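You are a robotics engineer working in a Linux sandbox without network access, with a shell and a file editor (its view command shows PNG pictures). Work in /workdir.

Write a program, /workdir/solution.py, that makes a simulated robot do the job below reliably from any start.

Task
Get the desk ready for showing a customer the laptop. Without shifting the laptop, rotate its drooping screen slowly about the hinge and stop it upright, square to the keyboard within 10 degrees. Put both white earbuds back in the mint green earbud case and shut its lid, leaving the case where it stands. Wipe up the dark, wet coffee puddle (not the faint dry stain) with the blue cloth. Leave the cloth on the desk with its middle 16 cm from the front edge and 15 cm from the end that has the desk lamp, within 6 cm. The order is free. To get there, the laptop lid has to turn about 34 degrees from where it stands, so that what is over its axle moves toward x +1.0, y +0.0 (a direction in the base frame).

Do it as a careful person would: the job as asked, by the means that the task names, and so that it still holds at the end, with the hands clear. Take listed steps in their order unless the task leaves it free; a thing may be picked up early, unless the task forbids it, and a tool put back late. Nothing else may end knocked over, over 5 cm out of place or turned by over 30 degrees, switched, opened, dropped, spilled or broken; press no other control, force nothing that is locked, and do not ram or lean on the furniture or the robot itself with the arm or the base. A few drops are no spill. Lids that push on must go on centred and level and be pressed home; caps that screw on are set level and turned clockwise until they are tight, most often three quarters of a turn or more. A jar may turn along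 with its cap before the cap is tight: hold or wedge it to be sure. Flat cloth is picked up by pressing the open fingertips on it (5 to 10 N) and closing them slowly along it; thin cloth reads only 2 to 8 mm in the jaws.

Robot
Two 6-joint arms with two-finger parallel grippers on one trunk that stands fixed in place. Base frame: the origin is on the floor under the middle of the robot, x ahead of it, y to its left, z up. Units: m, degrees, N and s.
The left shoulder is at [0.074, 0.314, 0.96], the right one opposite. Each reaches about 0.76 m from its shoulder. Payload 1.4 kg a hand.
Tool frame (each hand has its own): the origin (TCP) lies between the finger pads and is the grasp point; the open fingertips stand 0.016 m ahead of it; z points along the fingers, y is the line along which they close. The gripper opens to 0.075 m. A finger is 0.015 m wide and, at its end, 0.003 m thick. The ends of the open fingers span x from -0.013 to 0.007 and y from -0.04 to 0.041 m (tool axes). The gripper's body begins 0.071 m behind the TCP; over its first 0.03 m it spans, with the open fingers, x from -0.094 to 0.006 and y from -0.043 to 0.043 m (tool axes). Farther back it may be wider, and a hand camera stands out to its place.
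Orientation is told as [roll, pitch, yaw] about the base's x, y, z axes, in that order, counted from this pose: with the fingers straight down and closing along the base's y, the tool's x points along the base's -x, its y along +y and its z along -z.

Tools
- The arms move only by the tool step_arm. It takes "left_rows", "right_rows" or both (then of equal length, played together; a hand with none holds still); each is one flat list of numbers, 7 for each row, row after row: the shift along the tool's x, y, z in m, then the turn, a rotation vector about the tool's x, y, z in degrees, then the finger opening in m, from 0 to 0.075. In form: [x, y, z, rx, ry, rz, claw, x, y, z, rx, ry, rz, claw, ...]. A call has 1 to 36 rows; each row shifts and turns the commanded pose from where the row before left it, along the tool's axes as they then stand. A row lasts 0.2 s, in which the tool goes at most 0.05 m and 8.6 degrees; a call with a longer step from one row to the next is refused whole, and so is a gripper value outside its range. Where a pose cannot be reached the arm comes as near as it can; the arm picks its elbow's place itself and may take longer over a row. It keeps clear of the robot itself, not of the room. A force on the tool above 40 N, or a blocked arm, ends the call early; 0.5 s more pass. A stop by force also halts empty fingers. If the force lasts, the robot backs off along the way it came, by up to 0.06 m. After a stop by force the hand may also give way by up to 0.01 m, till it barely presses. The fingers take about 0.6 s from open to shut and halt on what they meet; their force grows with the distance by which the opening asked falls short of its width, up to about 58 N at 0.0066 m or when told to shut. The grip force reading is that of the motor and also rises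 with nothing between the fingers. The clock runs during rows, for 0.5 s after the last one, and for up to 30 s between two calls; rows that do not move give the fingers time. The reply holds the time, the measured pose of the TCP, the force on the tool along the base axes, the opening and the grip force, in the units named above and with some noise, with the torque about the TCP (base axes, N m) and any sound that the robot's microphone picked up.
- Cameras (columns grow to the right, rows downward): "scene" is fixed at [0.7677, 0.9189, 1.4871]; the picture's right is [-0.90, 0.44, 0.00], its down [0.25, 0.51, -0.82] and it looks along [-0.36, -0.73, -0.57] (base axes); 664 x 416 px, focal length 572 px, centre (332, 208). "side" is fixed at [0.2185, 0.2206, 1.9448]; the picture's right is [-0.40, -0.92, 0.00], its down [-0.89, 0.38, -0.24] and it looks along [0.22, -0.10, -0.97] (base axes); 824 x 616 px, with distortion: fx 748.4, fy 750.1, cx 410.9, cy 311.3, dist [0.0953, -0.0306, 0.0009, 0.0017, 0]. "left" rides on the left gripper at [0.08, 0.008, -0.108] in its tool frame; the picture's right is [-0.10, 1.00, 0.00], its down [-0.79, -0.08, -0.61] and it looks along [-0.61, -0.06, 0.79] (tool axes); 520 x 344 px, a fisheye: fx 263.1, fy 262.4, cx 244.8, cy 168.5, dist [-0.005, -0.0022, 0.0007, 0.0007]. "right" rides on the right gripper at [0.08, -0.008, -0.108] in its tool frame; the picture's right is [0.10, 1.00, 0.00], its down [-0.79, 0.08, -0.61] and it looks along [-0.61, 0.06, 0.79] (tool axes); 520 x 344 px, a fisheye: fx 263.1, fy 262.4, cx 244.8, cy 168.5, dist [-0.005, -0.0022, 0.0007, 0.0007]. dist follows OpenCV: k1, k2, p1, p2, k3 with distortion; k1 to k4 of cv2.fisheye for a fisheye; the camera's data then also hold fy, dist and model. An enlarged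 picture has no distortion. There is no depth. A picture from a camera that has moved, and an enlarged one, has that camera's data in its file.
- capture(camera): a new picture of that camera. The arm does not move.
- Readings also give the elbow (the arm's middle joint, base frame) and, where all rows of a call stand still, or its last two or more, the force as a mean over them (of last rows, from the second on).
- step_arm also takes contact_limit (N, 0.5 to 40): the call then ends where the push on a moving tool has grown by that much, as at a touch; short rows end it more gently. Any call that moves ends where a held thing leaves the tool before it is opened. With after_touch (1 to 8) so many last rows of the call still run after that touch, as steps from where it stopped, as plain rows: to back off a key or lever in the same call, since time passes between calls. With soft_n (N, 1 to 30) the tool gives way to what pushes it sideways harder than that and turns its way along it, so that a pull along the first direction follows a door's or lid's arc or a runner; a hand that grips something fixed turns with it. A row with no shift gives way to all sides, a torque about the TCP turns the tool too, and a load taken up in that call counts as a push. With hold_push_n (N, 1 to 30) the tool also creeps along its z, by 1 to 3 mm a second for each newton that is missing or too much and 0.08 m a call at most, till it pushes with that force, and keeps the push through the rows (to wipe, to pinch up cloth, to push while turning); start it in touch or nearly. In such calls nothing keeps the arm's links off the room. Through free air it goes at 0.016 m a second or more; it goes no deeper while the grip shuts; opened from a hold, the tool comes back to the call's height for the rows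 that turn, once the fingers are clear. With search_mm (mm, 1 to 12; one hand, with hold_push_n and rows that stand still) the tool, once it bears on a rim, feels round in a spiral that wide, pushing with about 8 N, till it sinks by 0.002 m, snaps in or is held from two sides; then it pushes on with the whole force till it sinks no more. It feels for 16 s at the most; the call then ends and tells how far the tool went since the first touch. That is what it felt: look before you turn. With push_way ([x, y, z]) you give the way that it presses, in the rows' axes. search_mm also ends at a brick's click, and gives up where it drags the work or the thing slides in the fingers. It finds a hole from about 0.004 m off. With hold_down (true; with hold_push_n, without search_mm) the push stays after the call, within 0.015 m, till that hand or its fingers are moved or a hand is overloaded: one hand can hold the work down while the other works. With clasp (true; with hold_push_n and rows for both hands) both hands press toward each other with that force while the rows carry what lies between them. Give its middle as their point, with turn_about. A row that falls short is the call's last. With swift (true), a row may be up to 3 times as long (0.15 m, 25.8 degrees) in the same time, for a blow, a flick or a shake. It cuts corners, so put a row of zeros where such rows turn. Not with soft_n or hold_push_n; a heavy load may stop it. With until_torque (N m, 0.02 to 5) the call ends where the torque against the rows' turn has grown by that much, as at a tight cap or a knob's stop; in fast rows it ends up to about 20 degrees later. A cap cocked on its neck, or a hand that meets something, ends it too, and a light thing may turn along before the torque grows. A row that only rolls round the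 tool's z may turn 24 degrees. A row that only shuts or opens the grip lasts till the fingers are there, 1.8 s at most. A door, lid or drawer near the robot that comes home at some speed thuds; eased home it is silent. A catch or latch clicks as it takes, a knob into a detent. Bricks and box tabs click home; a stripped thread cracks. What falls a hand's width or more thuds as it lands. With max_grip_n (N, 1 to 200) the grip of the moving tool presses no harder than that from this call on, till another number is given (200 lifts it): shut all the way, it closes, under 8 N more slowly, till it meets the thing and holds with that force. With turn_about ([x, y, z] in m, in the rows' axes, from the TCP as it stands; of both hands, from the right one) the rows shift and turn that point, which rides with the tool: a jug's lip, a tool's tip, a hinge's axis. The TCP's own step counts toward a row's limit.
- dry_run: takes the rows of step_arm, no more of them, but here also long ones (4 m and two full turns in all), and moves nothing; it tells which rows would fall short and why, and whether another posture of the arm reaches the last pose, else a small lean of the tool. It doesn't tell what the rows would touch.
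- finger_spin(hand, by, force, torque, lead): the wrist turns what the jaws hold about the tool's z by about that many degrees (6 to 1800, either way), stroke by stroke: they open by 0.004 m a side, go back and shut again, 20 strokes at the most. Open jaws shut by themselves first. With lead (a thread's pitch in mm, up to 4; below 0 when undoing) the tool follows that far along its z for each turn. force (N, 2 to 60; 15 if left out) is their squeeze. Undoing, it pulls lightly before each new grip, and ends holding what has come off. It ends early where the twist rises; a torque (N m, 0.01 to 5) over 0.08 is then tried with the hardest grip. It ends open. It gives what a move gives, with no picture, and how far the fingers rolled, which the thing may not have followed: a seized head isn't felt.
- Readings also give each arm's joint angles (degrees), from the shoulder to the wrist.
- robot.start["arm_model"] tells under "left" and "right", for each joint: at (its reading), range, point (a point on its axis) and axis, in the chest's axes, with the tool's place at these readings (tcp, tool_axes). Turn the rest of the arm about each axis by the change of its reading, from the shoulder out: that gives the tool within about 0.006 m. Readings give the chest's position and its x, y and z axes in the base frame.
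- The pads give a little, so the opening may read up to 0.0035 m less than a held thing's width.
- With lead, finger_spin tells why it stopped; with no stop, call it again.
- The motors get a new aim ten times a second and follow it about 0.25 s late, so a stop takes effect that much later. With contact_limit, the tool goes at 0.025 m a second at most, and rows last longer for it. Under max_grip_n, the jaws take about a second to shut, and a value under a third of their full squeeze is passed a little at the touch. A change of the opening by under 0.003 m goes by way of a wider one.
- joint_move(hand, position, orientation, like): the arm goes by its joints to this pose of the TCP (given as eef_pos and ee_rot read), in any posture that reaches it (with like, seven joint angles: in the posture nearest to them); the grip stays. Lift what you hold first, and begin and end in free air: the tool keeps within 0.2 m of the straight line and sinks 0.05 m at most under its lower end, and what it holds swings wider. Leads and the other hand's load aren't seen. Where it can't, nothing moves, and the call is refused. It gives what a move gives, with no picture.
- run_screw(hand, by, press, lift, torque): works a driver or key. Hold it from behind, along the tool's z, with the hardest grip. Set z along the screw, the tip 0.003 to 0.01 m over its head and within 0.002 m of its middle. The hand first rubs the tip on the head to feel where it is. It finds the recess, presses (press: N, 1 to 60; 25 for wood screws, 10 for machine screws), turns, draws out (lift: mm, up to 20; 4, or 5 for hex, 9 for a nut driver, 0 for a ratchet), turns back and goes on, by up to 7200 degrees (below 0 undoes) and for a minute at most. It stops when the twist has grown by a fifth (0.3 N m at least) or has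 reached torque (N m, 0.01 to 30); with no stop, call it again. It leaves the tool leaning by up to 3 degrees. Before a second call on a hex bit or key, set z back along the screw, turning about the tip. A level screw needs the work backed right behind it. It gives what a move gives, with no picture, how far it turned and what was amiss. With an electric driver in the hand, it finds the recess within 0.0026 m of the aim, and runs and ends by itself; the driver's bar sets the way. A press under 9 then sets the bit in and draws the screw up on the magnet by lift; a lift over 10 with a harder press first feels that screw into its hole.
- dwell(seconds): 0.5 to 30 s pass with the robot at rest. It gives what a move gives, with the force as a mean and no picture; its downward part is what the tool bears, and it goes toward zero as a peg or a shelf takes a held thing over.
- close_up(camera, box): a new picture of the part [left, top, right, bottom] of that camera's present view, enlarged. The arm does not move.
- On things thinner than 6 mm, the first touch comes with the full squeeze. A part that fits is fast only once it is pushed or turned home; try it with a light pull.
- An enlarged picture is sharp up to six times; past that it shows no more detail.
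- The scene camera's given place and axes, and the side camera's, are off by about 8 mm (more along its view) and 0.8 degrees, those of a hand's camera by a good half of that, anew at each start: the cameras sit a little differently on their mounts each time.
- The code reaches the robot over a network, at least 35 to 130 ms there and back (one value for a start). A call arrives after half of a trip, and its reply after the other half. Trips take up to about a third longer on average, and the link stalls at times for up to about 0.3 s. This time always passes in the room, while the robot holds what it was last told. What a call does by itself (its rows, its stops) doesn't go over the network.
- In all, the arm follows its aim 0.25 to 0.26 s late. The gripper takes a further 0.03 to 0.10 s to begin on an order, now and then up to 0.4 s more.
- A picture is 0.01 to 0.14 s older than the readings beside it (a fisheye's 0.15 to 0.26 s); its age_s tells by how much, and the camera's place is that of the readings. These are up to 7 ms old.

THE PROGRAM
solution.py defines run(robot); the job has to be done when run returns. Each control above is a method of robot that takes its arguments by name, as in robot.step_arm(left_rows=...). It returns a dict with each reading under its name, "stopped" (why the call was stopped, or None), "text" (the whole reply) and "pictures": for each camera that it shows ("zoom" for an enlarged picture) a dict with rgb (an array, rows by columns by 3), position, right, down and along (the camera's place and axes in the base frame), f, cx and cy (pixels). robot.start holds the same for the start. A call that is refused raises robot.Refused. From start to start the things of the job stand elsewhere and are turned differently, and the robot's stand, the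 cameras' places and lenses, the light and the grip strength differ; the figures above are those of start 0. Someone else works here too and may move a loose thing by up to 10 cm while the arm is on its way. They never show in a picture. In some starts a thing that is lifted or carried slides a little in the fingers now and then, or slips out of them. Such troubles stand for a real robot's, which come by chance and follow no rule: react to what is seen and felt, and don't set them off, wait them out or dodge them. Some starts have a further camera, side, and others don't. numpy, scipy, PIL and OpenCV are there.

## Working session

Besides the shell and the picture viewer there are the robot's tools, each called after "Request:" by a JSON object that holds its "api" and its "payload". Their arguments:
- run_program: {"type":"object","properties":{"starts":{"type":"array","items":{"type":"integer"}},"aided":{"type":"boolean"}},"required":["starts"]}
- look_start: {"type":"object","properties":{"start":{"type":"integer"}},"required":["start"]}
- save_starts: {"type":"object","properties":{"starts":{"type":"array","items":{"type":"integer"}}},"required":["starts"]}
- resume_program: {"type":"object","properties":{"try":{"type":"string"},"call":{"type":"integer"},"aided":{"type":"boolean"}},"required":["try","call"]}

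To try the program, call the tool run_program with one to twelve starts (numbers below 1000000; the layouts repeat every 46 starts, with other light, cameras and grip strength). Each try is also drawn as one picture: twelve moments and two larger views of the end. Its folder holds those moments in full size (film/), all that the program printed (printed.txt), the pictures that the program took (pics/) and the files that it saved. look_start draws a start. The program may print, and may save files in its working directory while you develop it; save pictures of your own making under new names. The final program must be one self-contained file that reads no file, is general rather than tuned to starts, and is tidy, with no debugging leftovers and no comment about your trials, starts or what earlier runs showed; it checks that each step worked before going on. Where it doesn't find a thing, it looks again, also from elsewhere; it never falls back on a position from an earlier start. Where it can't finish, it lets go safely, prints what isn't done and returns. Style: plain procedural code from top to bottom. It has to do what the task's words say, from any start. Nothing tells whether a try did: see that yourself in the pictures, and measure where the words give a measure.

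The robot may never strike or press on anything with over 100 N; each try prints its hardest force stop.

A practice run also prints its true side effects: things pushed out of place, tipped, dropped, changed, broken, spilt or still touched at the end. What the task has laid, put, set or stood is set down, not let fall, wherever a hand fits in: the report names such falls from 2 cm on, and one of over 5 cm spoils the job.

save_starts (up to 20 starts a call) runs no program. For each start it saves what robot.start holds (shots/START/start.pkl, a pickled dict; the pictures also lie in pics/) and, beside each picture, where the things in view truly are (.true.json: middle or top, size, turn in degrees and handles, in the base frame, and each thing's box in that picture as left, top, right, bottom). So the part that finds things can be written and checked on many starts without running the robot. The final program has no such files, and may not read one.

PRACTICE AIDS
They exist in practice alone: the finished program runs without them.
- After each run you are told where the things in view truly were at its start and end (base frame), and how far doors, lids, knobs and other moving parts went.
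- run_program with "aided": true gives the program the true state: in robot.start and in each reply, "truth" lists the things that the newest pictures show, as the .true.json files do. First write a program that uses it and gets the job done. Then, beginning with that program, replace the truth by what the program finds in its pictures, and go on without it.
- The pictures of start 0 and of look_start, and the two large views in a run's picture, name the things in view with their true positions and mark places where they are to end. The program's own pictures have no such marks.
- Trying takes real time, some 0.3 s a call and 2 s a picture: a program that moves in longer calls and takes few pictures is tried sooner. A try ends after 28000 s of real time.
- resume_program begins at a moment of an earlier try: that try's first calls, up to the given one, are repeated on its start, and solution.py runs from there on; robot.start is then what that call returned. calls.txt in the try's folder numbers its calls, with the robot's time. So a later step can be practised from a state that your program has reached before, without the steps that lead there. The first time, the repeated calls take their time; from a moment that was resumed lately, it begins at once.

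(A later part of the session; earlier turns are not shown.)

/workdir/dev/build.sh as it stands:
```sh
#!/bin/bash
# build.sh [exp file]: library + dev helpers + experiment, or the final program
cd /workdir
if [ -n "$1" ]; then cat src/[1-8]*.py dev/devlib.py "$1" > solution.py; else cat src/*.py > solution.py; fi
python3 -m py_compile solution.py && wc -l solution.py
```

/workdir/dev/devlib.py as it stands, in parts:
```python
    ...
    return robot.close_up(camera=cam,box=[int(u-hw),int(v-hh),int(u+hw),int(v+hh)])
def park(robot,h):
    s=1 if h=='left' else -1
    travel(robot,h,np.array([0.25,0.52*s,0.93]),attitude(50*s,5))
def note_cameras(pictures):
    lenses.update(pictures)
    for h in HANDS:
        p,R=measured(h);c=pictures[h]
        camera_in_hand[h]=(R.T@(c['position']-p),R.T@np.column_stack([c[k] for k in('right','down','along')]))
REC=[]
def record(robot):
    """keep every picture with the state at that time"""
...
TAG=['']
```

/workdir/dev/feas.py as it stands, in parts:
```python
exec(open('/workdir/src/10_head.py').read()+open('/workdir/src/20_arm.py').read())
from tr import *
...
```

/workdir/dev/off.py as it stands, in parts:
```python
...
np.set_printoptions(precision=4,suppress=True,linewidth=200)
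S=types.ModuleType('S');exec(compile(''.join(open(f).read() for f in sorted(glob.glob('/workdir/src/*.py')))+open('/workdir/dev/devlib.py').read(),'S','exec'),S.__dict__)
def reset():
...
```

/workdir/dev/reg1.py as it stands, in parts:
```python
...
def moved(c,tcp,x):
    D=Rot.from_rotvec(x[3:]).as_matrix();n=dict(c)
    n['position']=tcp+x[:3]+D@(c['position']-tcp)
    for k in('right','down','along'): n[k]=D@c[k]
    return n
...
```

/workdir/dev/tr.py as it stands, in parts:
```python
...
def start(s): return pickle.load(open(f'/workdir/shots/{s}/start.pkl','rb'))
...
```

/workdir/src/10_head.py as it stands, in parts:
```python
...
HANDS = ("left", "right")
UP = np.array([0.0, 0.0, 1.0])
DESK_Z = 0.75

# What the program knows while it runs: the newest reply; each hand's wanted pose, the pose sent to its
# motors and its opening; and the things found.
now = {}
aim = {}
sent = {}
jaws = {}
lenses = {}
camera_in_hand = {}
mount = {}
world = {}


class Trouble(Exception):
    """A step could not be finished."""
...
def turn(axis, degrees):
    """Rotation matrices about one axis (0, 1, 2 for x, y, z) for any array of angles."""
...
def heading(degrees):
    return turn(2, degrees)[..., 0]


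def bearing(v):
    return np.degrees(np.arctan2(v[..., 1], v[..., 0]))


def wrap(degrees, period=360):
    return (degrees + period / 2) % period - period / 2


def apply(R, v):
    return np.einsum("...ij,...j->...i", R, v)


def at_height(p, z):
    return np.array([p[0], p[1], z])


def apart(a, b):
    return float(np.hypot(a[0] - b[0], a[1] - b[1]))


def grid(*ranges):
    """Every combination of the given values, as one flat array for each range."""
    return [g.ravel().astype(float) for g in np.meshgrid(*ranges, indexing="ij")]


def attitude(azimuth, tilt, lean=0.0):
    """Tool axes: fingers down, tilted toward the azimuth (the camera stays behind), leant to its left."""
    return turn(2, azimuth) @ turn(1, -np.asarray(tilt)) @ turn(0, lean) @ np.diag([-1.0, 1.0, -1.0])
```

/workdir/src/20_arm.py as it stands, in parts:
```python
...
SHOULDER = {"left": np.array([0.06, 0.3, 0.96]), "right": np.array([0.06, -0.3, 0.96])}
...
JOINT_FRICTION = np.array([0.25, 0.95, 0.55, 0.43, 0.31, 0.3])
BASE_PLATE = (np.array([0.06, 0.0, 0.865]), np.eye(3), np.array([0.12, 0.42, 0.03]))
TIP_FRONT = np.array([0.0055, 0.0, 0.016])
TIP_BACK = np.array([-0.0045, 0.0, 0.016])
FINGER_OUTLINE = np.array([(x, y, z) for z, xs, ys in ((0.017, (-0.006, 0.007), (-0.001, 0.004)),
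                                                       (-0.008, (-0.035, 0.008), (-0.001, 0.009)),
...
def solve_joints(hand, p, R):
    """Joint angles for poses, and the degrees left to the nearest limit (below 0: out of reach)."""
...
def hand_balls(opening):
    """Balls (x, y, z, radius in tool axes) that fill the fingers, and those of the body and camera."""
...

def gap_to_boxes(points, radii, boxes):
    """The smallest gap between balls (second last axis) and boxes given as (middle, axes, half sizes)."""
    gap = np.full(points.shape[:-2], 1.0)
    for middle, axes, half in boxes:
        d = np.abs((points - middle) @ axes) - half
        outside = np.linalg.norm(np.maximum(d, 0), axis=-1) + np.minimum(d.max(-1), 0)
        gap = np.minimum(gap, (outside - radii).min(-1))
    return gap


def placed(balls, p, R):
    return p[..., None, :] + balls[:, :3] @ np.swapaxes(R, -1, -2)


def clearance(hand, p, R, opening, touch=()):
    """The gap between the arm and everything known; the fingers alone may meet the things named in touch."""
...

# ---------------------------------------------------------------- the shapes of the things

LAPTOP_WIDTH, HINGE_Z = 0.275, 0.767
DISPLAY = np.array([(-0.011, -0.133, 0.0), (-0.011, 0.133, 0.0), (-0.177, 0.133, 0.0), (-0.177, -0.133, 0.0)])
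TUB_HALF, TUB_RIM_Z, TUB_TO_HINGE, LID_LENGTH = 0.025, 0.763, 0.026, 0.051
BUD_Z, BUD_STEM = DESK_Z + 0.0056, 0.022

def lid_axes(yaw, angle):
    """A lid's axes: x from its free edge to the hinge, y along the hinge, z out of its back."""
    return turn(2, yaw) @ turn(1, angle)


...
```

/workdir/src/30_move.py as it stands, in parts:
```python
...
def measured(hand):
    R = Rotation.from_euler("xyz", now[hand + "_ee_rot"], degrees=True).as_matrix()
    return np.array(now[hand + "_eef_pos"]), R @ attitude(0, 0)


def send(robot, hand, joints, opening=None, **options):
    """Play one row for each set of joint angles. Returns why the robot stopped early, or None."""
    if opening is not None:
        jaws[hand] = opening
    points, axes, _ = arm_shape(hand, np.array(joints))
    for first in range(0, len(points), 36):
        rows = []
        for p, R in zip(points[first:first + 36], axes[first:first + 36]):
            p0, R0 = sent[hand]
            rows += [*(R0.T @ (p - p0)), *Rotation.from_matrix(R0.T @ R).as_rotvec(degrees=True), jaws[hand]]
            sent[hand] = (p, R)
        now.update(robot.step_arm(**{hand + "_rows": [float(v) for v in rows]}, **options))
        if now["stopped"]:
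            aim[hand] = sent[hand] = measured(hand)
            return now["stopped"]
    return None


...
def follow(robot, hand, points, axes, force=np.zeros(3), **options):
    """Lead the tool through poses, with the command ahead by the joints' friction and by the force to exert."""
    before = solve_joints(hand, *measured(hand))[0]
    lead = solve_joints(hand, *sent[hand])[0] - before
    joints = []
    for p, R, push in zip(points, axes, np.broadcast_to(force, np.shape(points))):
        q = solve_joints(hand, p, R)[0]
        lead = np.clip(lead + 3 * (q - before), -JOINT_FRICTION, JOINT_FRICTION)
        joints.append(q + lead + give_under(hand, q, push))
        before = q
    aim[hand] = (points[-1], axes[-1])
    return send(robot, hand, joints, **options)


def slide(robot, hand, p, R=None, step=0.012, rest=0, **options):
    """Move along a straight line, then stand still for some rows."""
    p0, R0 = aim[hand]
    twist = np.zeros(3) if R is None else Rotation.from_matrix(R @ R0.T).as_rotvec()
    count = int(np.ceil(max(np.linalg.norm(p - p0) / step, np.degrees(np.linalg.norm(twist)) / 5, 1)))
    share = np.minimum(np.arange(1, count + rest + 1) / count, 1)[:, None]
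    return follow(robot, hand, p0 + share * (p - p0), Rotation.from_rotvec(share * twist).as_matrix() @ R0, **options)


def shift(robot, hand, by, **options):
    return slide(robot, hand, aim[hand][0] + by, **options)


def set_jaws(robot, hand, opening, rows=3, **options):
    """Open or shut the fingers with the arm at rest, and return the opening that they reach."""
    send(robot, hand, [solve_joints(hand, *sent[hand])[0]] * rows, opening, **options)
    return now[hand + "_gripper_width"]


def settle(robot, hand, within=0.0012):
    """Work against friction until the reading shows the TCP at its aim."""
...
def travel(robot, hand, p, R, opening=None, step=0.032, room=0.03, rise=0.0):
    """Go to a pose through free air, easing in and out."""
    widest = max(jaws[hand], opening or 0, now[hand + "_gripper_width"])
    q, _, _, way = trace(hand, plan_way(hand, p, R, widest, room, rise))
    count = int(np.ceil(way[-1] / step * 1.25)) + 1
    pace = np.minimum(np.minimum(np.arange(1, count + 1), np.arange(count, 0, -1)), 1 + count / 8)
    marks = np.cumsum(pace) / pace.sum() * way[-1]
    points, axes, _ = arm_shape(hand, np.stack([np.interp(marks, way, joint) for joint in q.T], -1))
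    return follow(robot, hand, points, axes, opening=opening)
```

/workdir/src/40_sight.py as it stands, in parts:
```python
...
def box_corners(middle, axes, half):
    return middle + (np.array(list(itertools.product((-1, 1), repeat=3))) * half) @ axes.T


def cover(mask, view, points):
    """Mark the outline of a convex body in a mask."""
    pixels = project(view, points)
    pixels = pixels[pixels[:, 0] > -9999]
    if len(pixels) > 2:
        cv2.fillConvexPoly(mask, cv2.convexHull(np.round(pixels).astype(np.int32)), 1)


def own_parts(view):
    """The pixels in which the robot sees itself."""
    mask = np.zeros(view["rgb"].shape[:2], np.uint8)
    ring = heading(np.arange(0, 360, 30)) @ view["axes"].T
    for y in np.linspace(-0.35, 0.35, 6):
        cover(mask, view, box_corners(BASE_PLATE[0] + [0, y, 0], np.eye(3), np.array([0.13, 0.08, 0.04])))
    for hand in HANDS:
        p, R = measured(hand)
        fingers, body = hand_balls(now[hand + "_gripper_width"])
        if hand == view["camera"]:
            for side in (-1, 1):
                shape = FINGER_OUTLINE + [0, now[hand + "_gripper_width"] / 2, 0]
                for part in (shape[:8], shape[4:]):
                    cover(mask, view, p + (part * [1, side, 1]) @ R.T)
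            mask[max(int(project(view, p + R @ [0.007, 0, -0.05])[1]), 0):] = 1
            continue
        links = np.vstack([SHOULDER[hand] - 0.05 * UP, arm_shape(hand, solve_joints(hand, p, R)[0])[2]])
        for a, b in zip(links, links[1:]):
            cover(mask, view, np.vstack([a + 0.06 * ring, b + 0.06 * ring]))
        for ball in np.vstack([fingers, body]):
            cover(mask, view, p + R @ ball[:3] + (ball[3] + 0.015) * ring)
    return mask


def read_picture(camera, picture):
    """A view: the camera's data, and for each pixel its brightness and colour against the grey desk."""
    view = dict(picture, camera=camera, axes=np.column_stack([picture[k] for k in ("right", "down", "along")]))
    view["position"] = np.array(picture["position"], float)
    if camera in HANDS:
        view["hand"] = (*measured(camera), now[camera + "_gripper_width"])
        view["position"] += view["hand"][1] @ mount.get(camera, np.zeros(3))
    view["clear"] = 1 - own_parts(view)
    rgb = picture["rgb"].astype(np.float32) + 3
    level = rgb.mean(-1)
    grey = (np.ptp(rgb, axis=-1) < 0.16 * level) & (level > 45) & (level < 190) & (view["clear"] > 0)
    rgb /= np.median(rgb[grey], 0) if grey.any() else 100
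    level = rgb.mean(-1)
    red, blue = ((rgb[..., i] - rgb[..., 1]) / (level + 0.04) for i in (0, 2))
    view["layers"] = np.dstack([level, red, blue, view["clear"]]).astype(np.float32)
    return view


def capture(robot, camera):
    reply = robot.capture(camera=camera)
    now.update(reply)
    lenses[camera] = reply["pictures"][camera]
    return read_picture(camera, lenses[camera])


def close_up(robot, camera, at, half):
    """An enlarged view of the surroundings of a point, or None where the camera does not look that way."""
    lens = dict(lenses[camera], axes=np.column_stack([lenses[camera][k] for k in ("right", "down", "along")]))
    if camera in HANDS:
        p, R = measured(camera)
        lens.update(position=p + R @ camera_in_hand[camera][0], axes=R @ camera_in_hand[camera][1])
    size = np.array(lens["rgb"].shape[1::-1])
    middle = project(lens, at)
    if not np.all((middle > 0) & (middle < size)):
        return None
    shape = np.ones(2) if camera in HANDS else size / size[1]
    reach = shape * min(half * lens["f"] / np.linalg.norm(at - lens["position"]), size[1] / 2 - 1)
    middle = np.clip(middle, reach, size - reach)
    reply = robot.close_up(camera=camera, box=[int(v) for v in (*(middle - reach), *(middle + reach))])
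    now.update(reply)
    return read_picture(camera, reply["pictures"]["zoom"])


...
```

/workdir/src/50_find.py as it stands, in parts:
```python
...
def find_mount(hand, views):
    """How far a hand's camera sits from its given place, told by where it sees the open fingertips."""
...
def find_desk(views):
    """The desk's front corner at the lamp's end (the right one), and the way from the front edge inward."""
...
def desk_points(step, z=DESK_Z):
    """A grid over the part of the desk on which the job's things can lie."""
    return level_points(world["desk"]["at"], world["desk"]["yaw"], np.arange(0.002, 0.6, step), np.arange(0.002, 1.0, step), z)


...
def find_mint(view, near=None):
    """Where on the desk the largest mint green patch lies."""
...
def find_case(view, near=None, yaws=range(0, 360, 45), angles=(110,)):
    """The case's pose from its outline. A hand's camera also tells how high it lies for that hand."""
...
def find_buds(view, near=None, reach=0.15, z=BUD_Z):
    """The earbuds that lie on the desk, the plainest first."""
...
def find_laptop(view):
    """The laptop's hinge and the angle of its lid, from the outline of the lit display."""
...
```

```bash
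cd /workdir; python3 - <<'E'
s=open('src/10_head.py').read()
s=s.replace('''DESK_Z = 0.75
''','''DESK_Z = 0.75
OPEN = 0.075
''')
s=s.replace('''# What the program knows while it runs: the newest reply; each hand's wanted pose, the pose sent to its
# motors and its opening; and the things found.
now = {}
aim = {}
sent = {}
jaws = {}
lenses = {}
camera_in_hand = {}
mount = {}
world = {}
''','''now = {}             # the newest readings
aim = {}             # each hand's wanted pose
sent = {}            # the pose last sent to each hand's motors
jaws = {}            # the opening asked of each gripper
holding = {}         # for a hand that holds something: the pose in which it took it
lenses = {}          # each camera's data
camera_in_hand = {}  # the given place and axes of each hand's camera, in tool axes
mount = {}           # how far each hand's camera truly sits from that place
world = {}           # the things found so far
''')
open('src/10_head.py','w').write(s)
s=open('src/20_arm.py').read()
s=s.replace("BASE_PLATE = (np.array([0.06, 0.0, 0.865])","BASE_PLATE = (np.array([0.05, 0.0, 0.84])")
s=s.replace('''TIP_FRONT = np.array([0.0055, 0.0, 0.016])
TIP_BACK = np.array([-0.0045, 0.0, 0.016])
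''','''TIP = np.array([0.0005, 0.0, 0.016])
''')
s=s.replace('''def gap_to_boxes(''','''def tip_depth(R, opening):
    """How far the lowest corner of the fingertips lies under the TCP."""
    corners = np.array([TIP + [x, y * (opening / 2 + 0.002), 0] for x in (-0.005, 0.005) for y in (-1, 1)])
    return -(R[..., 2, :] @ corners.T).min(-1)


def gap_to_boxes(''')
s=s.replace('''

# ---------------------------------------------------------------- the shapes''','''

def best_pose(hand, points, axes, cost, opening, touch=(), room=0.015):
    """The cost and index of the best candidate. Each has its axes and, down the first axis, the points to pass."""
    slack = solve_joints(hand, points, axes)[1].min(0)
    fit = np.flatnonzero((slack > 0.5) & np.isfinite(cost))
    if not len(fit):
        return np.inf, 0
    gap = np.minimum(*(clearance(hand, p[fit], axes[fit], opening, touch) for p in (points[0], points[-1])))
    cost = cost[fit] + (np.maximum(6 - slack[fit], 0) / 3) ** 2 + (4 * np.maximum(1 - gap / room, 0)) ** 2
    cost[gap < 0.2 * room] = np.inf
    return cost.min(), fit[cost.argmin()]


# ---------------------------------------------------------------- the shapes''')
open('src/20_arm.py','w').write(s)
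s=open('src/30_move.py').read()
s=s.replace('''"""Play one row for each set of joint angles. Returns why the robot stopped early, or None."""''','''"""Play one row for each set of joint angles."""''')
s=s.replace('''            return now["stopped"]
    return None
''','''            raise Trouble("the %s arm stopped early (%s)" % (hand, now["stopped"]))
''')
s=s.replace("    return send(robot, hand, joints, **options)","    send(robot, hand, joints, **options)")
s=s.replace("    return follow(robot, hand, p0 + share","    follow(robot, hand, p0 + share")
s=s.replace("    return slide(robot, hand, aim[hand][0] + by","    slide(robot, hand, aim[hand][0] + by")
s=s.replace("    return follow(robot, hand, points, axes, opening=opening)","    follow(robot, hand, points, axes, opening=opening)")
s+='''

def posture(hand, swing, reach, z, tilt):
    """A pose in the arm's own upright plane."""
    return at_height(SHOULDER[hand] + reach * heading(swing), z), attitude(swing, tilt)


def park(robot, hand):
    """Put an arm aside, where it neither hides the work nor is in the other's way."""
    p, R = posture(hand, world["desk"]["yaw"] + (80 if hand == "left" else -80), 0.28, 0.96, 10)
    if np.linalg.norm(aim[hand][0] - p) > 0.01:
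        travel(robot, hand, p, R, OPEN, room=0.05)


def make_room(robot, hand):
    park(robot, HANDS[hand == "left"])


def overlook(robot, hand, point, height):
    """Hold a hand at some height, with its fingers pointing at a place. Returns whether it could."""
    make_room(robot, hand)
    swing, tilt = grid(np.arange(-90, 91, 15), np.arange(-20, 51, 5))
    R = attitude(bearing(point - SHOULDER[hand]) + swing, tilt)
    p = point + R[:, :, 2] * height / R[:, 2:, 2]
    cost, k = best_pose(hand, p[None], R, (swing / 60) ** 2 + (tilt / 20) ** 2, OPEN, room=0.04)
    if np.isfinite(cost):
        travel(robot, hand, p[k], R[k], OPEN, room=0.045)
    return np.isfinite(cost)


def set_down(robot, hand, p, R):
    """Lower what a hand holds to a pose at the desk, and let it go."""
    travel(robot, hand, p + max(aim[hand][0][2] - p[2], 0.03) * UP, R, room=0.02)
    slide(robot, hand, p + 0.003 * UP, R, step=0.008)
    set_jaws(robot, hand, now[hand + "_gripper_width"] + 0.02)
    del holding[hand]
    shift(robot, hand, 0.06 * UP)


def let_go(robot):
    """Put back whatever the hands still hold, and lift them clear of the desk."""
    for hand in HANDS:
        if hand in holding and now[hand + "_gripper_width"] > 0.0015:
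            set_down(robot, hand, *holding[hand])
        holding.pop(hand, None)
        p, R = aim[hand]
        if p[2] < DESK_Z + 0.09:
            slide(robot, hand, at_height(p, DESK_Z + 0.09), R, step=0.008)
'''
open('src/30_move.py','w').write(s)
s=open('src/40_sight.py').read()
s=s.replace('''            mask[max(int(''','''            if hand in holding:
                cover(mask, view, box_corners(p + R @ [0, 0, 0.011], R, np.array([0.024, 0.008, 0.008])))
            mask[max(int(''')
s=s.replace('''    reply = robot.capture(camera=camera)
    now.update(reply)
    lenses[camera] = reply["pictures"][camera]
''','''    lenses[camera] = robot.capture(camera=camera)["pictures"][camera]
''')
s=s.replace('''    now.update(reply)
    return read_picture(camera, reply["pictures"]["zoom"])''','''    return read_picture(camera, reply["pictures"]["zoom"])''')
open('src/40_sight.py','w').write(s)
E
cat > src/60_laptop.py <<'E'


# ---------------------------------------------------------------- getting ready, and looking round

def get_ready(robot):
    """Draw both hands back, learn where their cameras sit, and find the desk."""
    now.update(robot.start)
    lenses.update(robot.start["pictures"])
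    for hand in HANDS:
        p, R = aim[hand] = sent[hand] = measured(hand)
        jaws[hand] = OPEN
        lens = lenses[hand]
        camera_in_hand[hand] = (R.T @ (lens["position"] - p), R.T @ lens_axes(lens))
    views = [read_picture(camera, picture) for camera, picture in lenses.items()]
    for hand in HANDS:
        travel(robot, hand, *posture(hand, bearing(aim[hand][0] - SHOULDER[hand]), 0.24, 0.96, 15))
        views.append(capture(robot, hand))
        mount[hand] = find_mount(hand, [view for view in views if view["camera"] == hand])
    views += [capture(robot, camera) for camera in fixed_cameras()]
    desk = find_desk(views)
    for hand, swing in (("right", -30), ("right", 30), ("left", -30), ("right", -70)):
        if desk is None:
            travel(robot, hand, *posture(hand, swing, 0.26, 0.98, 10))
            views.append(capture(robot, hand))
            desk = find_desk(views)
    if desk is None:
        raise Trouble("the desk's edges are not to be seen")
    world["desk"] = desk


def fixed_cameras():
    return [camera for camera in ("side", "scene") if camera in lenses]


def on_desk(inward, leftward):
    """The point at given distances from the front edge and from the lamp's end."""
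    return world["desk"]["at"] + turn(2, world["desk"]["yaw"]) @ [inward, leftward, 0]


def nearest_first(point):
    return sorted(HANDS, key=lambda hand: apart(point, SHOULDER[hand]))


def look_round(robot, near=None):
    """Views of the desk, one after the other: from the fixed cameras, then from the hands held over it."""
    for hand in HANDS:
        park(robot, hand)
    for camera in fixed_cameras():
        yield capture(robot, camera)
    places = [on_desk(x, y) for y in (0.3, 0.46, 0.14, 0.62) for x in (0.08, 0.28)]
    for place in places if near is None else [near] + sorted(places, key=lambda place: apart(place, near)):
        for hand in nearest_first(place):
            if overlook(robot, hand, place, 0.2):
                yield capture(robot, hand)
                break


def search(robot, finder, what, near=None):
    for view in look_round(robot, near):
        found = finder(view)
        if found is not None:
            return found
    raise Trouble(what + " is not to be seen")


# ---------------------------------------------------------------- the laptop

def look_at_laptop(robot):
    for hand, swing in (("left", 0), ("left", -20), ("left", 25), ("right", 35), ("right", 10), ("right", -20)):
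        make_room(robot, hand)
        travel(robot, hand, *posture(hand, world["desk"]["yaw"] + swing, 0.24, 0.99, 50), OPEN, room=0.05)
        laptop = find_laptop(capture(robot, hand))
        if laptop is not None:
            return laptop
    raise Trouble("the laptop's display is not to be seen")


def turn_screen(robot, start, goal):
    """Set the open fingers astride the lid's top edge and lead it slowly round the hinge with one fingertip."""
    hinge, yaw = world["laptop"]["at"], world["laptop"]["yaw"]
    way, lever, plans = np.sign(goal - start), 0.163, []
    side, slant, tilt, across = grid([1, -1], np.arange(-10, 51, 5), np.arange(-40, 41, 10), np.arange(-0.06, 0.061, 0.03))
    R = turn(2, yaw) @ turn(1, -slant) @ attitude(90 * side, tilt)
    to_tcp = across[:, None] * heading(yaw + 90) - apply(R, TIP + way * side[:, None] * [0, OPEN / 2, 0])
    arc = lambda angles, radius=lever: hinge - radius * lid_axes(yaw, angles)[..., 0]
    entry = start - way * np.degrees(0.03 / lever)
    above = arc(entry) - 0.06 * lid_axes(yaw, start)[:, 0]
    cost = ((slant - max(90 - start, 15 * way)) / 12) ** 2 + (tilt / 20) ** 2 + (across / 0.04) ** 2
    for hand in HANDS:
        points = np.array([above, arc(goal) + 0.05 * UP, arc(goal + 4 * way), arc(entry)])[:, None] + to_tcp
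        plans.append((*best_pose(hand, points, R, cost, OPEN, ("screen",)), hand))
    cost, k, hand = min(plans)
    if not np.isfinite(cost):
        raise Trouble("neither hand reaches the laptop's lid")
    R, to_tcp = R[k], to_tcp[k]
    make_room(robot, hand)
    travel(robot, hand, above + to_tcp, R, OPEN, room=0.04)
    slide(robot, hand, arc(entry) + to_tcp, R, step=0.008)
    angles = np.linspace(entry, goal, int(abs(goal - entry) / 0.8) + 2)
    push = way * np.clip(way * (angles - start) + 3, 0, 6)[:, None] * lid_axes(yaw, angles)[..., 2]
    follow(robot, hand, arc(angles) + to_tcp, [R] * len(angles), push)
    angle = goal
    for _ in range(3):
        p, axes = measured(hand)
        tip = p + axes @ (TIP + way * side[k] * np.array([0, OPEN / 2, 0])) - hinge
        short = goal - np.degrees(np.arctan2(tip[2], -tip @ heading(yaw)))
        if way * short < 1 or abs(angle + short - goal) > 10:
            break
        angle += short
        slide(robot, hand, arc(angle) + to_tcp, R, step=0.002, force=push[-1])
    world["laptop"]["angle"] = goal
    slide(robot, hand, arc(goal - 7 * way) + to_tcp, R, step=0.006)
    shift(robot, hand, 0.055 * UP)


def raise_screen(robot):
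    laptop = world["laptop"] = look_at_laptop(robot)
    goal = 90.0
    for _ in range(4):
        if abs(laptop["angle"] - 90) < 4:
            return
        turn_screen(robot, laptop["angle"] + goal - 90, goal + 0.0)
        laptop["angle"] = look_at_laptop(robot)["angle"]
        goal += np.clip(90 - laptop["angle"], -6, 6)
    if abs(laptop["angle"] - 90) > 8:
        raise Trouble("the screen stands at %.0f degrees" % laptop["angle"])
E
python3 - <<'E'
s=open('/workdir/src/40_sight.py').read()
s=s.replace('''def read_picture(camera, picture):''','''def lens_axes(picture):
    return np.column_stack([picture[k] for k in ("right", "down", "along")])


def read_picture(camera, picture):''')
s=s.replace('axes=np.column_stack([picture[k] for k in ("right", "down", "along")]))','axes=lens_axes(picture))')
s=s.replace('axes=np.column_stack([lenses[camera][k] for k in ("right", "down", "along")]))','axes=lens_axes(lenses[camera]))')
open('/workdir/src/40_sight.py','w').write(s)
E
grep -n "lens_axes" src/*.py; grep -n "TIP_FRONT\|TIP_BACK" src/*.py
```

```text
src/40_sight.py:76:def lens_axes(picture):
src/40_sight.py:82:    view = dict(picture, camera=camera, axes=lens_axes(picture))
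src/40_sight.py:105:    lens = dict(lenses[camera], axes=lens_axes(lenses[camera]))
src/60_laptop.py:13:        camera_in_hand[hand] = (R.T @ (lens["position"] - p), R.T @ lens_axes(lens))
```

```bash
cd /workdir; sed -i 's/goal + 0.0)/goal)/' src/60_laptop.py; cat > src/70_buds.py <<'E'


# ---------------------------------------------------------------- the earbuds and their case

def is_plain_bud(bud):
    return bud["likeness"] > 0.82 and bud["contrast"] > 0.45


def see_case(robot, hand, angles=None):
    """Measure the case anew through a hand's camera. Returns whether it is still about where it was."""
    known = world["case"]
    view = close_up(robot, hand, known["at"] + 0.012 * UP, 0.07)
    case = view and find_case(view, known["at"], known["yaw"] + np.array([-10, 10]), angles or (known["angle"],))
    if not case:
        case = find_case(capture(robot, hand), known["at"], angles=angles or (known["angle"],))
    if case:
        world["case"] = case
    return bool(case) and apart(case["at"], known["at"]) < 0.03 and abs(wrap(case["yaw"] - known["yaw"])) < 20


def rough_case(view):
    """The case as well as a view tells it: its pose, or else only its place."""
    case, patch = find_case(view), find_mint(view)
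    if case is None and patch is not None:
        return dict(at=patch.mean(0), yaw=0.0, angle=110.0)
    return case


def inspect_case(robot, hand, angles=None):
    """Look at the case from close above, and follow it if it has been moved."""
    for _ in range(4):
        before = world["case"]
        if overlook(robot, hand, before["at"], 0.08) or overlook(robot, hand, before["at"], 0.14):
            if see_case(robot, hand, angles):
                return
        if world["case"] is before:
            world["case"] = search(robot, rough_case, "the case", before["at"])
    raise Trouble("the case cannot be made out")


def grip_point(R):
    """Where, in tool axes, the head of an earbud lies between the pads when the fingertips rest on the desk."""
    z = (BUD_Z - DESK_Z - tip_depth(R, 0.011) - 0.001 * R[..., 2, 0]) / R[..., 2, 2]
    return np.stack(np.broadcast_arrays(0.001, 0.0, z), -1)


def plan_grasp(hand, index):
    """The cost and tool axes of the best way to set the fingers astride an earbud's head, along its stem."""
    bud = world["buds"][index]
    flip, askew, tilt, lean = grid([0, 180], np.arange(-45, 46, 15), np.arange(-30, 43, 6), np.arange(-24, 25, 6))
    R = attitude(bud["yaw"] + flip + askew, tilt, lean)
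    p = at_height(bud["at"], BUD_Z) - apply(R, grip_point(R))
    cost = (askew / 20) ** 2 + ((tilt - 10) / 20) ** 2 + (lean / 9) ** 2
    cost, k = best_pose(hand, np.array([p + 0.03 * UP, p]), R, cost, BUD_OPENING, ("desk", index))
    return cost, R[k]


def plan_drop(hand, head, stem):
    """The best way to bring a held earbud (head and stem in tool axes) into the case, clear of any other in it:
    its cost, the tool's axes, and the head's place from the middle of the case."""
    case = world["case"]
    swing, tilt, lean, aside = grid(np.arange(-180, 180, 15), np.arange(-24, 43, 6), np.arange(-18, 19, 6), [-1, 1])
    R = attitude(case["yaw"] + swing, tilt, lean)
    way = apply(R, stem)
    along = heading(bearing(way))
    offset = 0.0065 * aside[:, None] * np.cross(UP, along) - 0.008 * along
    cost = (way[:, 2] / 0.3) ** 2 + ((tilt - 10) / 25) ** 2 + (lean / 12) ** 2 + (swing / 130) ** 4
    body = (offset[:, None] + np.linspace(0, 0.019, 5)[:, None] * along[:, None]) @ turn(2, case["yaw"])
    for other in world["packed"]:
        radii = np.array([0.006, 0.004, 0.003, 0.003, 0.003])
        gap = (np.linalg.norm(body[:, :, None] - other, axis=-1) - radii - radii[:, None]).min((1, 2))
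        cost += (np.maximum(0.004 - gap, 0) / 0.002) ** 2
    p = case["at"] + offset + 0.003 * UP - apply(R, head)
    cost, k = best_pose(hand, np.array([p + 0.025 * UP, p]), R, cost, 0.02, ("tub",))
    return cost, R[k], offset[k], body[k]


def see_bud(robot, hand, index, z=BUD_Z, reach=0.035):
    """Measure an earbud anew through a hand's camera. Returns whether it is still about where it was."""
    known = world["buds"][index]
    view = close_up(robot, hand, at_height(known["at"], z), reach + 0.015)
    found = [bud for bud in find_buds(view, known["at"], reach, z) if bud["likeness"] > 0.7] if view else []
    if found:
        world["buds"][index] = min(found, key=lambda bud: apart(bud["at"], known["at"]) - 0.05 * bud["likeness"])
    return bool(found)


def pick_bud(robot, hand, index):
    """Home in on an earbud, feel the desk beside it, and take it by its head. Returns its head and stem in tool axes."""
    cost, R = plan_grasp(hand, index)
    if not np.isfinite(cost):
        raise Trouble("the %s hand cannot get at the earbud" % hand)
    travel(robot, hand, at_height(world["buds"][index]["at"], BUD_Z + 0.03) - R @ grip_point(R), R, BUD_OPENING, room=0.025)
    if not see_bud(robot, hand, index):
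        raise Trouble("the earbud is no longer where it was")
    p = at_height(world["buds"][index]["at"], BUD_Z) - R @ grip_point(R)
    for attempt in range(4):
        slide(robot, hand, p + 0.01 * UP, R, step=0.006)
        slide(robot, hand, p, R, step=0.004, rest=1, force=-4 * UP)
        at, axes = measured(hand)
        height = at[2] - tip_depth(axes, now[hand + "_gripper_width"]) + BUD_Z - DESK_Z
        if not see_bud(robot, hand, index, height, 0.02):
            raise Trouble("the earbud is not between the fingers")
        bud = world["buds"][index]
        miss = (bud["at"] - at - axes @ grip_point(axes)) * [1, 1, 0]
        across = miss @ axes[:, 1]
        if attempt == 3 or (abs(across) < 0.004 and np.linalg.norm(miss - across * axes[:, 1]) < 0.0014):
            break
        slide(robot, hand, p + 0.008 * UP, R, step=0.006)
        p = p + miss
    width = set_jaws(robot, hand, 0.0, rows=6, max_grip_n=14)
    del world["buds"][index]
    holding[hand] = (at_height(p, height - (R @ grip_point(R))[2]), R)
    slide(robot, hand, holding[hand][0] + 0.03 * UP, R, step=0.006)
    if not 0.007 < min(width, now[hand + "_gripper_width"]) < 0.0145:
        raise Trouble("the earbud is not held by its head")
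    stem = axes.T @ heading(bud["yaw"]) * [1, 0.3, 1]
    return axes.T @ (bud["at"] - at) * [1, 0, 1], stem / np.linalg.norm(stem)


def drop_in_case(robot, hand, head, stem):
    """Carry the held earbud low over the desk, and let it go just inside the rim of the case."""
    for _ in range(3):
        cost, R, offset, body = plan_drop(hand, head, stem)
        if not np.isfinite(cost):
            break
        target = lambda: world["case"]["at"] + offset + 0.003 * UP - R @ head
        travel(robot, hand, target() + 0.026 * UP, R, step=0.02, room=0.022)
        if not see_case(robot, hand):
            continue
        slide(robot, hand, target() + 0.01 * UP, R, step=0.004)
        see_case(robot, hand)
        slide(robot, hand, target(), R, step=0.003)
        settle(robot, hand)
        if now[hand + "_gripper_width"] < 0.003:
            raise Trouble("the earbud has slipped out of the fingers")
        set_jaws(robot, hand, 0.018)
        del holding[hand]
        world["packed"].append(body)
        shift(robot, hand, 0.03 * UP, step=0.006)
        return
    raise Trouble("the earbud cannot be brought into the case")


def hand_over(robot, hand, head):
    """Lay the held earbud on a free spot of the desk that both arms reach."""
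    spots = desk_points(0.02).reshape(-1, 3)
    taken = np.vstack([world["puddle"][::20], world["cloth"][::20]] + [bud["at"] for bud in world["buds"]])
    room = np.linalg.norm((spots[:, None] - taken)[..., :2], axis=-1).min(1)
    inside = (spots - world["desk"]["at"]) @ heading(world["desk"]["yaw"])
    cost = np.max([np.linalg.norm((spots - SHOULDER[h])[:, :2], axis=1) for h in HANDS], 0)
    cost[(room < 0.06) | (inside < 0.05) | (np.linalg.norm(spots - world["case"]["at"], axis=1) < 0.1)] = np.inf
    spot = spots[cost.argmin()]
    azimuth, tilt = grid(bearing(spot - SHOULDER[hand]) + np.arange(-90, 91, 10), np.arange(-10, 41, 5))
    R = attitude(azimuth, tilt)
    p = at_height(spot, BUD_Z + 0.002) - apply(R, head)
    other_way = bearing(spot - SHOULDER[HANDS[hand == "left"]])
    cost, k = best_pose(hand, p[None], R, (wrap(azimuth - other_way, 180) / 40) ** 2 + ((tilt - 15) / 20) ** 2, 0.032, ("desk",))
    if not np.isfinite(cost):
        raise Trouble("the earbud cannot be passed to the other hand")
    set_down(robot, hand, p[k], R[k])


def loose_buds(robot, wanted, doubtful):
    """The earbuds on the desk: as many as wanted, or those that all the views together show."""
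    buds = []
    for view in look_round(robot):
        for bud in filter(is_plain_bud, find_buds(view)):
            if all(apart(bud["at"], place) > 0.02 for place in doubtful) and apart(bud["at"], world["case"]["at"]) > 0.03:
                buds.append(bud)
        buds.sort(key=lambda bud: -bud["likeness"])
        if buds and buds[0]["likeness"] > 0.9:
            break
    return buds[:wanted]


def pack_bud(robot, doubtful):
    """Take the plainest earbud from the desk into the case, or to where the other hand can do that."""
    world["buds"] = loose_buds(robot, 2 - len(world["packed"]), doubtful)
    if not world["buds"]:
        raise Trouble("no further earbud is to be seen")
    level = attitude(0, 10)
    grasp = {hand: plan_grasp(hand, 0)[0] for hand in HANDS}
    drop = {hand: plan_drop(hand, grip_point(level), level[0])[0] for hand in HANDS}
    hand = min(HANDS, key=lambda hand: grasp[hand] + min(drop[hand], 30))
    if np.isfinite(drop[hand]):
        inspect_case(robot, hand)
    place = world["buds"][0]["at"]
    if not overlook(robot, hand, place, 0.075):
        raise Trouble("an earbud lies out of reach")
    view = capture(robot, hand)
    buds = [bud for bud in find_buds(view, place, 0.14) if is_plain_bud(bud) and apart(bud["at"], world["case"]["at"]) > 0.03]
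    buds.sort(key=lambda bud: apart(bud["at"], place))
    if not buds or apart(buds[0]["at"], place) > 0.05:
        doubtful.append(place)
        return
    world["buds"] = buds[:2]
    head, stem = pick_bud(robot, hand, 0)
    if np.isfinite(plan_drop(hand, head, stem)[0]):
        drop_in_case(robot, hand, head, stem)
        inspect_case(robot, hand)
    else:
        hand_over(robot, hand, head)


def shut_lid(robot):
    """Sweep the closed fingertips up the back of the lid, over it and down, till it clicks home."""
    path = np.array([(-0.015, 0.07), (-0.045, 0.062), (-0.045, 0.028), (-0.025, 0.032), (-0.012, 0.038), (0.0, 0.041),
                     (0.012, 0.04), (0.024, 0.034), (0.031, 0.022), (0.034, 0.01)])

    def tips():
        case = world["case"]
        return case["at"] + (TUB_TO_HINGE - path[:, :1]) * heading(case["yaw"]) + path[:, 1:] * UP

    yaw = world["case"]["yaw"]
    R = attitude(*grid(yaw + np.arange(0, 360, 15), np.arange(-25, 43, 5), np.arange(-25, 26, 5)))
    fingers = hand_balls(0)[0]
    from_tip = placed(fingers, -apply(R, TIP), R)
    overhang = ((fingers[:, 3] - from_tip @ heading(yaw)) * (np.abs(from_tip[..., 2] - 0.0165) < 0.0085)).max(-1)
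    points = tips()[[2, 1, 0, 6, 9], None] - apply(R, TIP)
    cost = 400 * overhang + 4 * (1 + R[:, 2, 2])
    cost, k, hand = min((*best_pose(hand, points, R, cost, 0.0, ("lid", "tub"), 0.012), hand) for hand in HANDS)
    if not np.isfinite(cost):
        raise Trouble("neither hand can get at the lid of the case")
    R = R[k]
    make_room(robot, hand)
    travel(robot, hand, tips()[0] - R @ TIP, R, 0.0, room=0.025)
    if not see_case(robot, hand):
        return hand
    points = tips() - R @ TIP
    for p in points[1:3]:
        slide(robot, hand, p, R, step=0.008)
    settle(robot, hand)
    for p in points[3:]:
        slide(robot, hand, p, R, step=0.004)
    slide(robot, hand, points[-1], R, rest=2, force=-3 * UP)
    slide(robot, hand, points[-1] + 0.06 * UP, R, step=0.008)
    return hand


def pack_case(robot):
    world["packed"], doubtful, reason = [], [], None
    world["case"] = search(robot, rough_case, "the case")
    for _ in range(9):
        if len(world["packed"]) < 2:
            try:
                pack_bud(robot, doubtful)
            except Trouble as trouble:
                reason = trouble
                let_go(robot)
    if len(world["packed"]) < 2:
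        raise Trouble("%d of 2 earbuds are in the case: %s" % (len(world["packed"]), reason))
    world["buds"] = []
    for _ in range(4):
        inspect_case(robot, shut_lid(robot), (0, 40, 110))
        if world["case"]["angle"] < 4:
            return
    raise Trouble("the lid of the case stands open by %.0f degrees" % world["case"]["angle"])
E
sed -i 's/^BUD_Z, BUD_STEM = DESK_Z + 0.0056, 0.022/BUD_Z, BUD_STEM, BUD_OPENING = DESK_Z + 0.0056, 0.022, 0.034/' src/20_arm.py
python3 - <<'E'
s=open('/workdir/dev/devlib.py').read()
a=s.index('def park(robot,h):');b=s.index('def note_cameras')
s=s[:a]+s[b:]
s+='''
T0=[0]
def trace_calls(*names):
    """log entry and exit of the named functions"""
    for n in names:
        def wrapf(f,n=n):
            def g(*a,**k):
                old=TAG[0];TAG[0]=n
                try: return f(*a,**k)
                except Trouble as e: LOG('trouble in',n,':',e);raise
                finally: TAG[0]=old
            return g
        globals()[n]=wrapf(globals()[n])
def LOG(*a):
    with open('log.txt','a') as f: print('%.0f'%now.get('t',0),'#%d'%len(REC),*a,file=f)
def watch(name,fmt):
    f=globals()[name]
    def g(*a,**k):
        r=f(*a,**k);LOG(name,fmt(r,*a));return r
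    globals()[name]=g
def mm(v): return np.round(np.asarray(v)*1e3,1)
def desc(c): return c and ' '.join('%s=%s'%(k,mm(v) if k=='at' else '%.2f'%v) for k,v in c.items())
def att(R): return 'az %.0f tilt %.0f lean %.0f'%(bearing(-R[:,0]),np.degrees(np.arcsin(-R[2,0])),np.degrees(np.arcsin(R[2,1])))
def instrument(robot):
    trace_calls(*[n for n in 'look_at_laptop turn_screen see_case inspect_case see_bud pick_bud drop_in_case hand_over loose_buds pack_bud shut_lid search travel send fetch_cloth pinch_cloth drag_cloth wipe lay_cloth'.split() if n in globals()])
    watch('look_at_laptop',lambda r,*a:desc(r))
    watch('see_case',lambda r,ro,h,*a:'%s %s %s'%(r,h,desc(world['case'])))
    watch('see_bud',lambda r,ro,h,i,*a:'%s %s %s err %s'%(r,h,desc(world['buds'][i]),mm(measured(h)[0]-aim[h][0])))
    watch('loose_buds',lambda r,*a:[desc(b) for b in r])
    watch('pick_bud',lambda r,ro,h,*a:'%s %s head %s stem %s w %s'%(h,att(aim[h][1]),mm(r[0]),r[1].round(2),now[h+'_gripper_width']))
    watch('drop_in_case',lambda r,ro,h,*a:'%s %s body %s'%(h,att(aim[h][1]),mm(world['packed'][-1][[0,-1],:2]).tolist()))
    watch('shut_lid',lambda r,*a:'%s %s'%(r,att(aim[r][1])))
    s0=send
    def s1(*a,**k):
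        try: s0(*a,**k)
        finally:
            for l in now['text'].split('\\n'):
                if 'heard' in l: LOG(l)
    globals()['send']=s1
    return record(robot)
'''
open('/workdir/dev/devlib.py','w').write(s)
E
cat > dev/e_b.py <<'E'
def run(robot):
    robot=instrument(robot)
    get_ready(robot);LOG(desc(world['desk']),mm(mount['left']),mm(mount['right']))
    raise_screen(robot)
    world['puddle']=search(robot,find_puddle,'puddle');world['cloth']=search(robot,find_cloth,'cloth')
    try: pack_case(robot)
    except Trouble as e: print(e)
    let_go(robot)
    for h in HANDS: park(robot,h)
E
dev/build.sh dev/e_b.py
```

```text
1343 solution.py
```

Request:
{"api": "run_program", "payload": {"starts": [8], "aided": true}}

```text
start 8: the program crashed; ended at 52 s after 21 calls; force stops 0; side effects: laptop lid is still touched; picture: runs/016_start8/film.png
truly, at the start (base frame, m): laptop lid middle [0.505, 0.4, 0.844], turned to 55.9 degrees (shut 0.0, open 115.0); white earbud middle [0.404, -0.077, 0.755], turned -17.0 degrees; mint earbud case top [0.503, -0.025, 0.752], turned 105.0 degrees; white earbud middle [0.556, 0.109, 0.755], turned -62.0 degrees; mint earbud case lid middle [0.46, -0.037, 0.785], turned to 110.5 degrees (shut 0.0, open 125.0); folded blue wiping cloth middle [0.69, -0.035, 0.753], its own corners [[0.603, 0.029, 0.751], [0.603, 0.022, 0.753], [0.607, 0.024, 0.754], [0.611, 0.027, 0.756]], 27% lying open; desk front corner top [0.45, -0.1, 0.75], turned -90.0 degrees; laptop control key middle [0.452, 0.512, 0.765], slid to -0.0 (shut 0.0, open 0.001); laptop fn key middle [0.452, 0.495, 0.765], slid to -0.0 (shut 0.0, open 0.001); laptop sys key middle [0.452, 0.478, 0.765], slid to -0.0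 (shut 0.0, open 0.001); laptop shift key middle [0.469, 0.504, 0.765], slid to -0.0 (shut 0.0, open 0.001); laptop alt key middle [0.452, 0.462, 0.765], slid to -0.0 (shut 0.0, open 0.001); laptop z key middle [0.469, 0.478, 0.765], slid to -0.0 (shut 0.0, open 0.001); laptop caps key middle [0.487, 0.508, 0.765], slid to -0.0 (shut 0.0, open 0.001); laptop x key middle [0.469, 0.462, 0.765], slid to -0.0 (shut 0.0, open 0.001); laptop a key middle [0.487, 0.486, 0.765], slid to -0.0 (shut 0.0, open 0.001)
truly, at the end (base frame, m): laptop lid middle [0.529, 0.4, 0.855], turned to 72.3 degrees (shut 0.0, open 115.0); white earbud middle [0.404, -0.077, 0.755], turned -17.0 degrees; mint earbud case top [0.503, -0.025, 0.752], turned 105.0 degrees; white earbud middle [0.556, 0.109, 0.755], turned -62.0 degrees; mint earbud case lid middle [0.46, -0.037, 0.785], turned to 110.5 degrees (shut 0.0, open 125.0); folded blue wiping cloth middle [0.69, -0.035, 0.753], its own corners [[0.603, 0.029, 0.751], [0.603, 0.022, 0.753], [0.607, 0.024, 0.754], [0.611, 0.027, 0.756]], 27% lying open; desk front corner top [0.45, -0.1, 0.75], turned -90.0 degrees; laptop n key middle [0.47, 0.397, 0.765], slid to -0.0 (shut 0.0, open 0.001); laptop b key middle [0.47, 0.413, 0.765], slid to -0.0 (shut 0.0, open 0.001); laptop h key middle [0.487, 0.405, 0.765], slid to -0.0 (shut 0.0, open 0.001); laptop j key middle [0.487, 0.389, 0.765], slid to -0.0 (shut 0.0, open 0.001); laptop m key middle [0.47, 0.38, 0.765], slid to -0.0 (shut 0.0, open 0.001); laptop space key middle [0.452, 0.412, 0.765], slid to -0.0 (shut 0.0, open 0.001); laptop g key middle [0.487, 0.421, 0.765], slid to -0.0 (shut 0.0, open 0.001); laptop v key middle [0.469, 0.429, 0.765], slid to -0.0 (shut 0.0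, open 0.001); laptop k key middle [0.487, 0.372, 0.765], slid to -0.0 (shut 0.0, open 0.001)
truly, parts that move: laptop lid turns from 0 (shut) to 115 (open) degrees: 55.9 at the start, 55.9 to 93.6 on the way, 72.3 at the end; mint earbud case lid turns from 0 (shut) to 125 (open) degrees: 110.5 at the start, 110.5 to 110.5 on the way, 110.5 at the end; laptop control key slides from 0 (shut) to 1 (open) mm: -0 at the start, -0 to -0 on the way, -0 at the end; laptop fn key slides from 0 (shut) to 1 (open) mm: -0 at the start, -0 to -0 on the way, -0 at the end; laptop sys key slides from 0 (shut) to 1 (open) mm: -0 at the start, -0 to -0 on the way, -0 at the end; laptop shift key slides from 0 (shut) to 1 (open) mm: -0 at the start, -0 to -0 on the way, -0 at the end; laptop alt key slides from 0 (shut) to 1 (open) mm: -0 at the start, -0 to -0 on the way, -0 at the end; laptop z key slides from 0 (shut) to 1 (open) mm: -0 at the start, -0 to -0 on the way, -0 at the end
Traceback (most recent call last):
  File "solution.py", line 1338, in run
    raise_screen(robot)
    ~~~~~~~~~~~~^^^^^^^
  File "solution.py", line 967, in raise_screen
    turn_screen(robot, laptop["angle"] + goal - 90, goal)
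    ~~~~~~~~~~~^^^^^^^^^^^^^^^^^^^^^^^^^^^^^^^^^^^^^^^^^^
  File "solution.py", line 1303, in g
    try: return f(*a,**k)
                ~^^^^^^^^
  File "solution.py", line 957, in turn_screen
    slide(robot, hand, arc(goal - 7 * way) + to_tcp, R, step=0.006)
    ~~~~~^^^^^^^^^^^^^^^^^^^^^^^^^^^^^^^^^^^^^^^^^^^^^^^^^^^^^^^^^^
  File "solution.py", line 273, in slide
    follow(robot, hand, p0 + share * (p - p0), Rotation.from_rotvec(share * twist).as_matrix() @ R0, **options)
    ~~~~~~^^^^^^^^^^^^^^^^^^^^^^^^^^^^^^^^^^^^^^^^^^^^^^^^^^^^^^^^^^^^^^^^^^^^^^^^^^^^^^^^^^^^^^^^^^^^^^^^^^^^^
  File "solution.py", line 264, in follow
    send(robot, hand, joints, **options)
    ~~~~^^^^^^^^^^^^^^^^^^^^^^^^^^^^^^^^
  File "solution.py", line 1329, in s1
    try: s0(*a,**k)
         ~~^^^^^^^^
  File "solution.py", line 1303, in g
    try: return f(*a,**k)
                ~^^^^^^^^
  File "solution.py", line 241, in send
    now.update(robot.step_arm(**{hand + "_rows": [float(v) for v in rows]}, **options))
               ~~~~~~~~~~~~~~^^^^^^^^^^^^^^^^^^^^^^^^^^^^^^^^^^^^^^^^^^^^^^^^^^^^^^^^^
  File "solution.py", line 1287, in g
    r=f(**kw)
Refused: row 1 steps farther than a row can; nothing moved
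```

```bash
cd /workdir; cat runs/016_start8/log.txt; cut -c1-150 runs/016_start8/calls.txt | tail -14
```

```text
5 #4 at=[ 314.1 -371.4  750. ] yaw=0.30 [ 2.1  1.7 -4.6] [1.4 5.4 3. ]
14 #5 look_at_laptop at=[551.5 404.6 767. ] yaw=1.04 angle=57.59
40 #6 look_at_laptop at=[535.7 408.6 767. ] yaw=-3.64 angle=96.84
7 10.9 s step_arm
8 14.1 s step_arm
9 14.2 s capture
10 18.5 s step_arm
11 20.6 s step_arm
12 28.4 s step_arm
13 32.7 s step_arm
14 34.1 s step_arm
15 35.6 s step_arm
16 39.6 s step_arm
17 39.7 s capture
18 44.4 s step_arm
19 46.6 s step_arm
20 51.8 s step_arm
```

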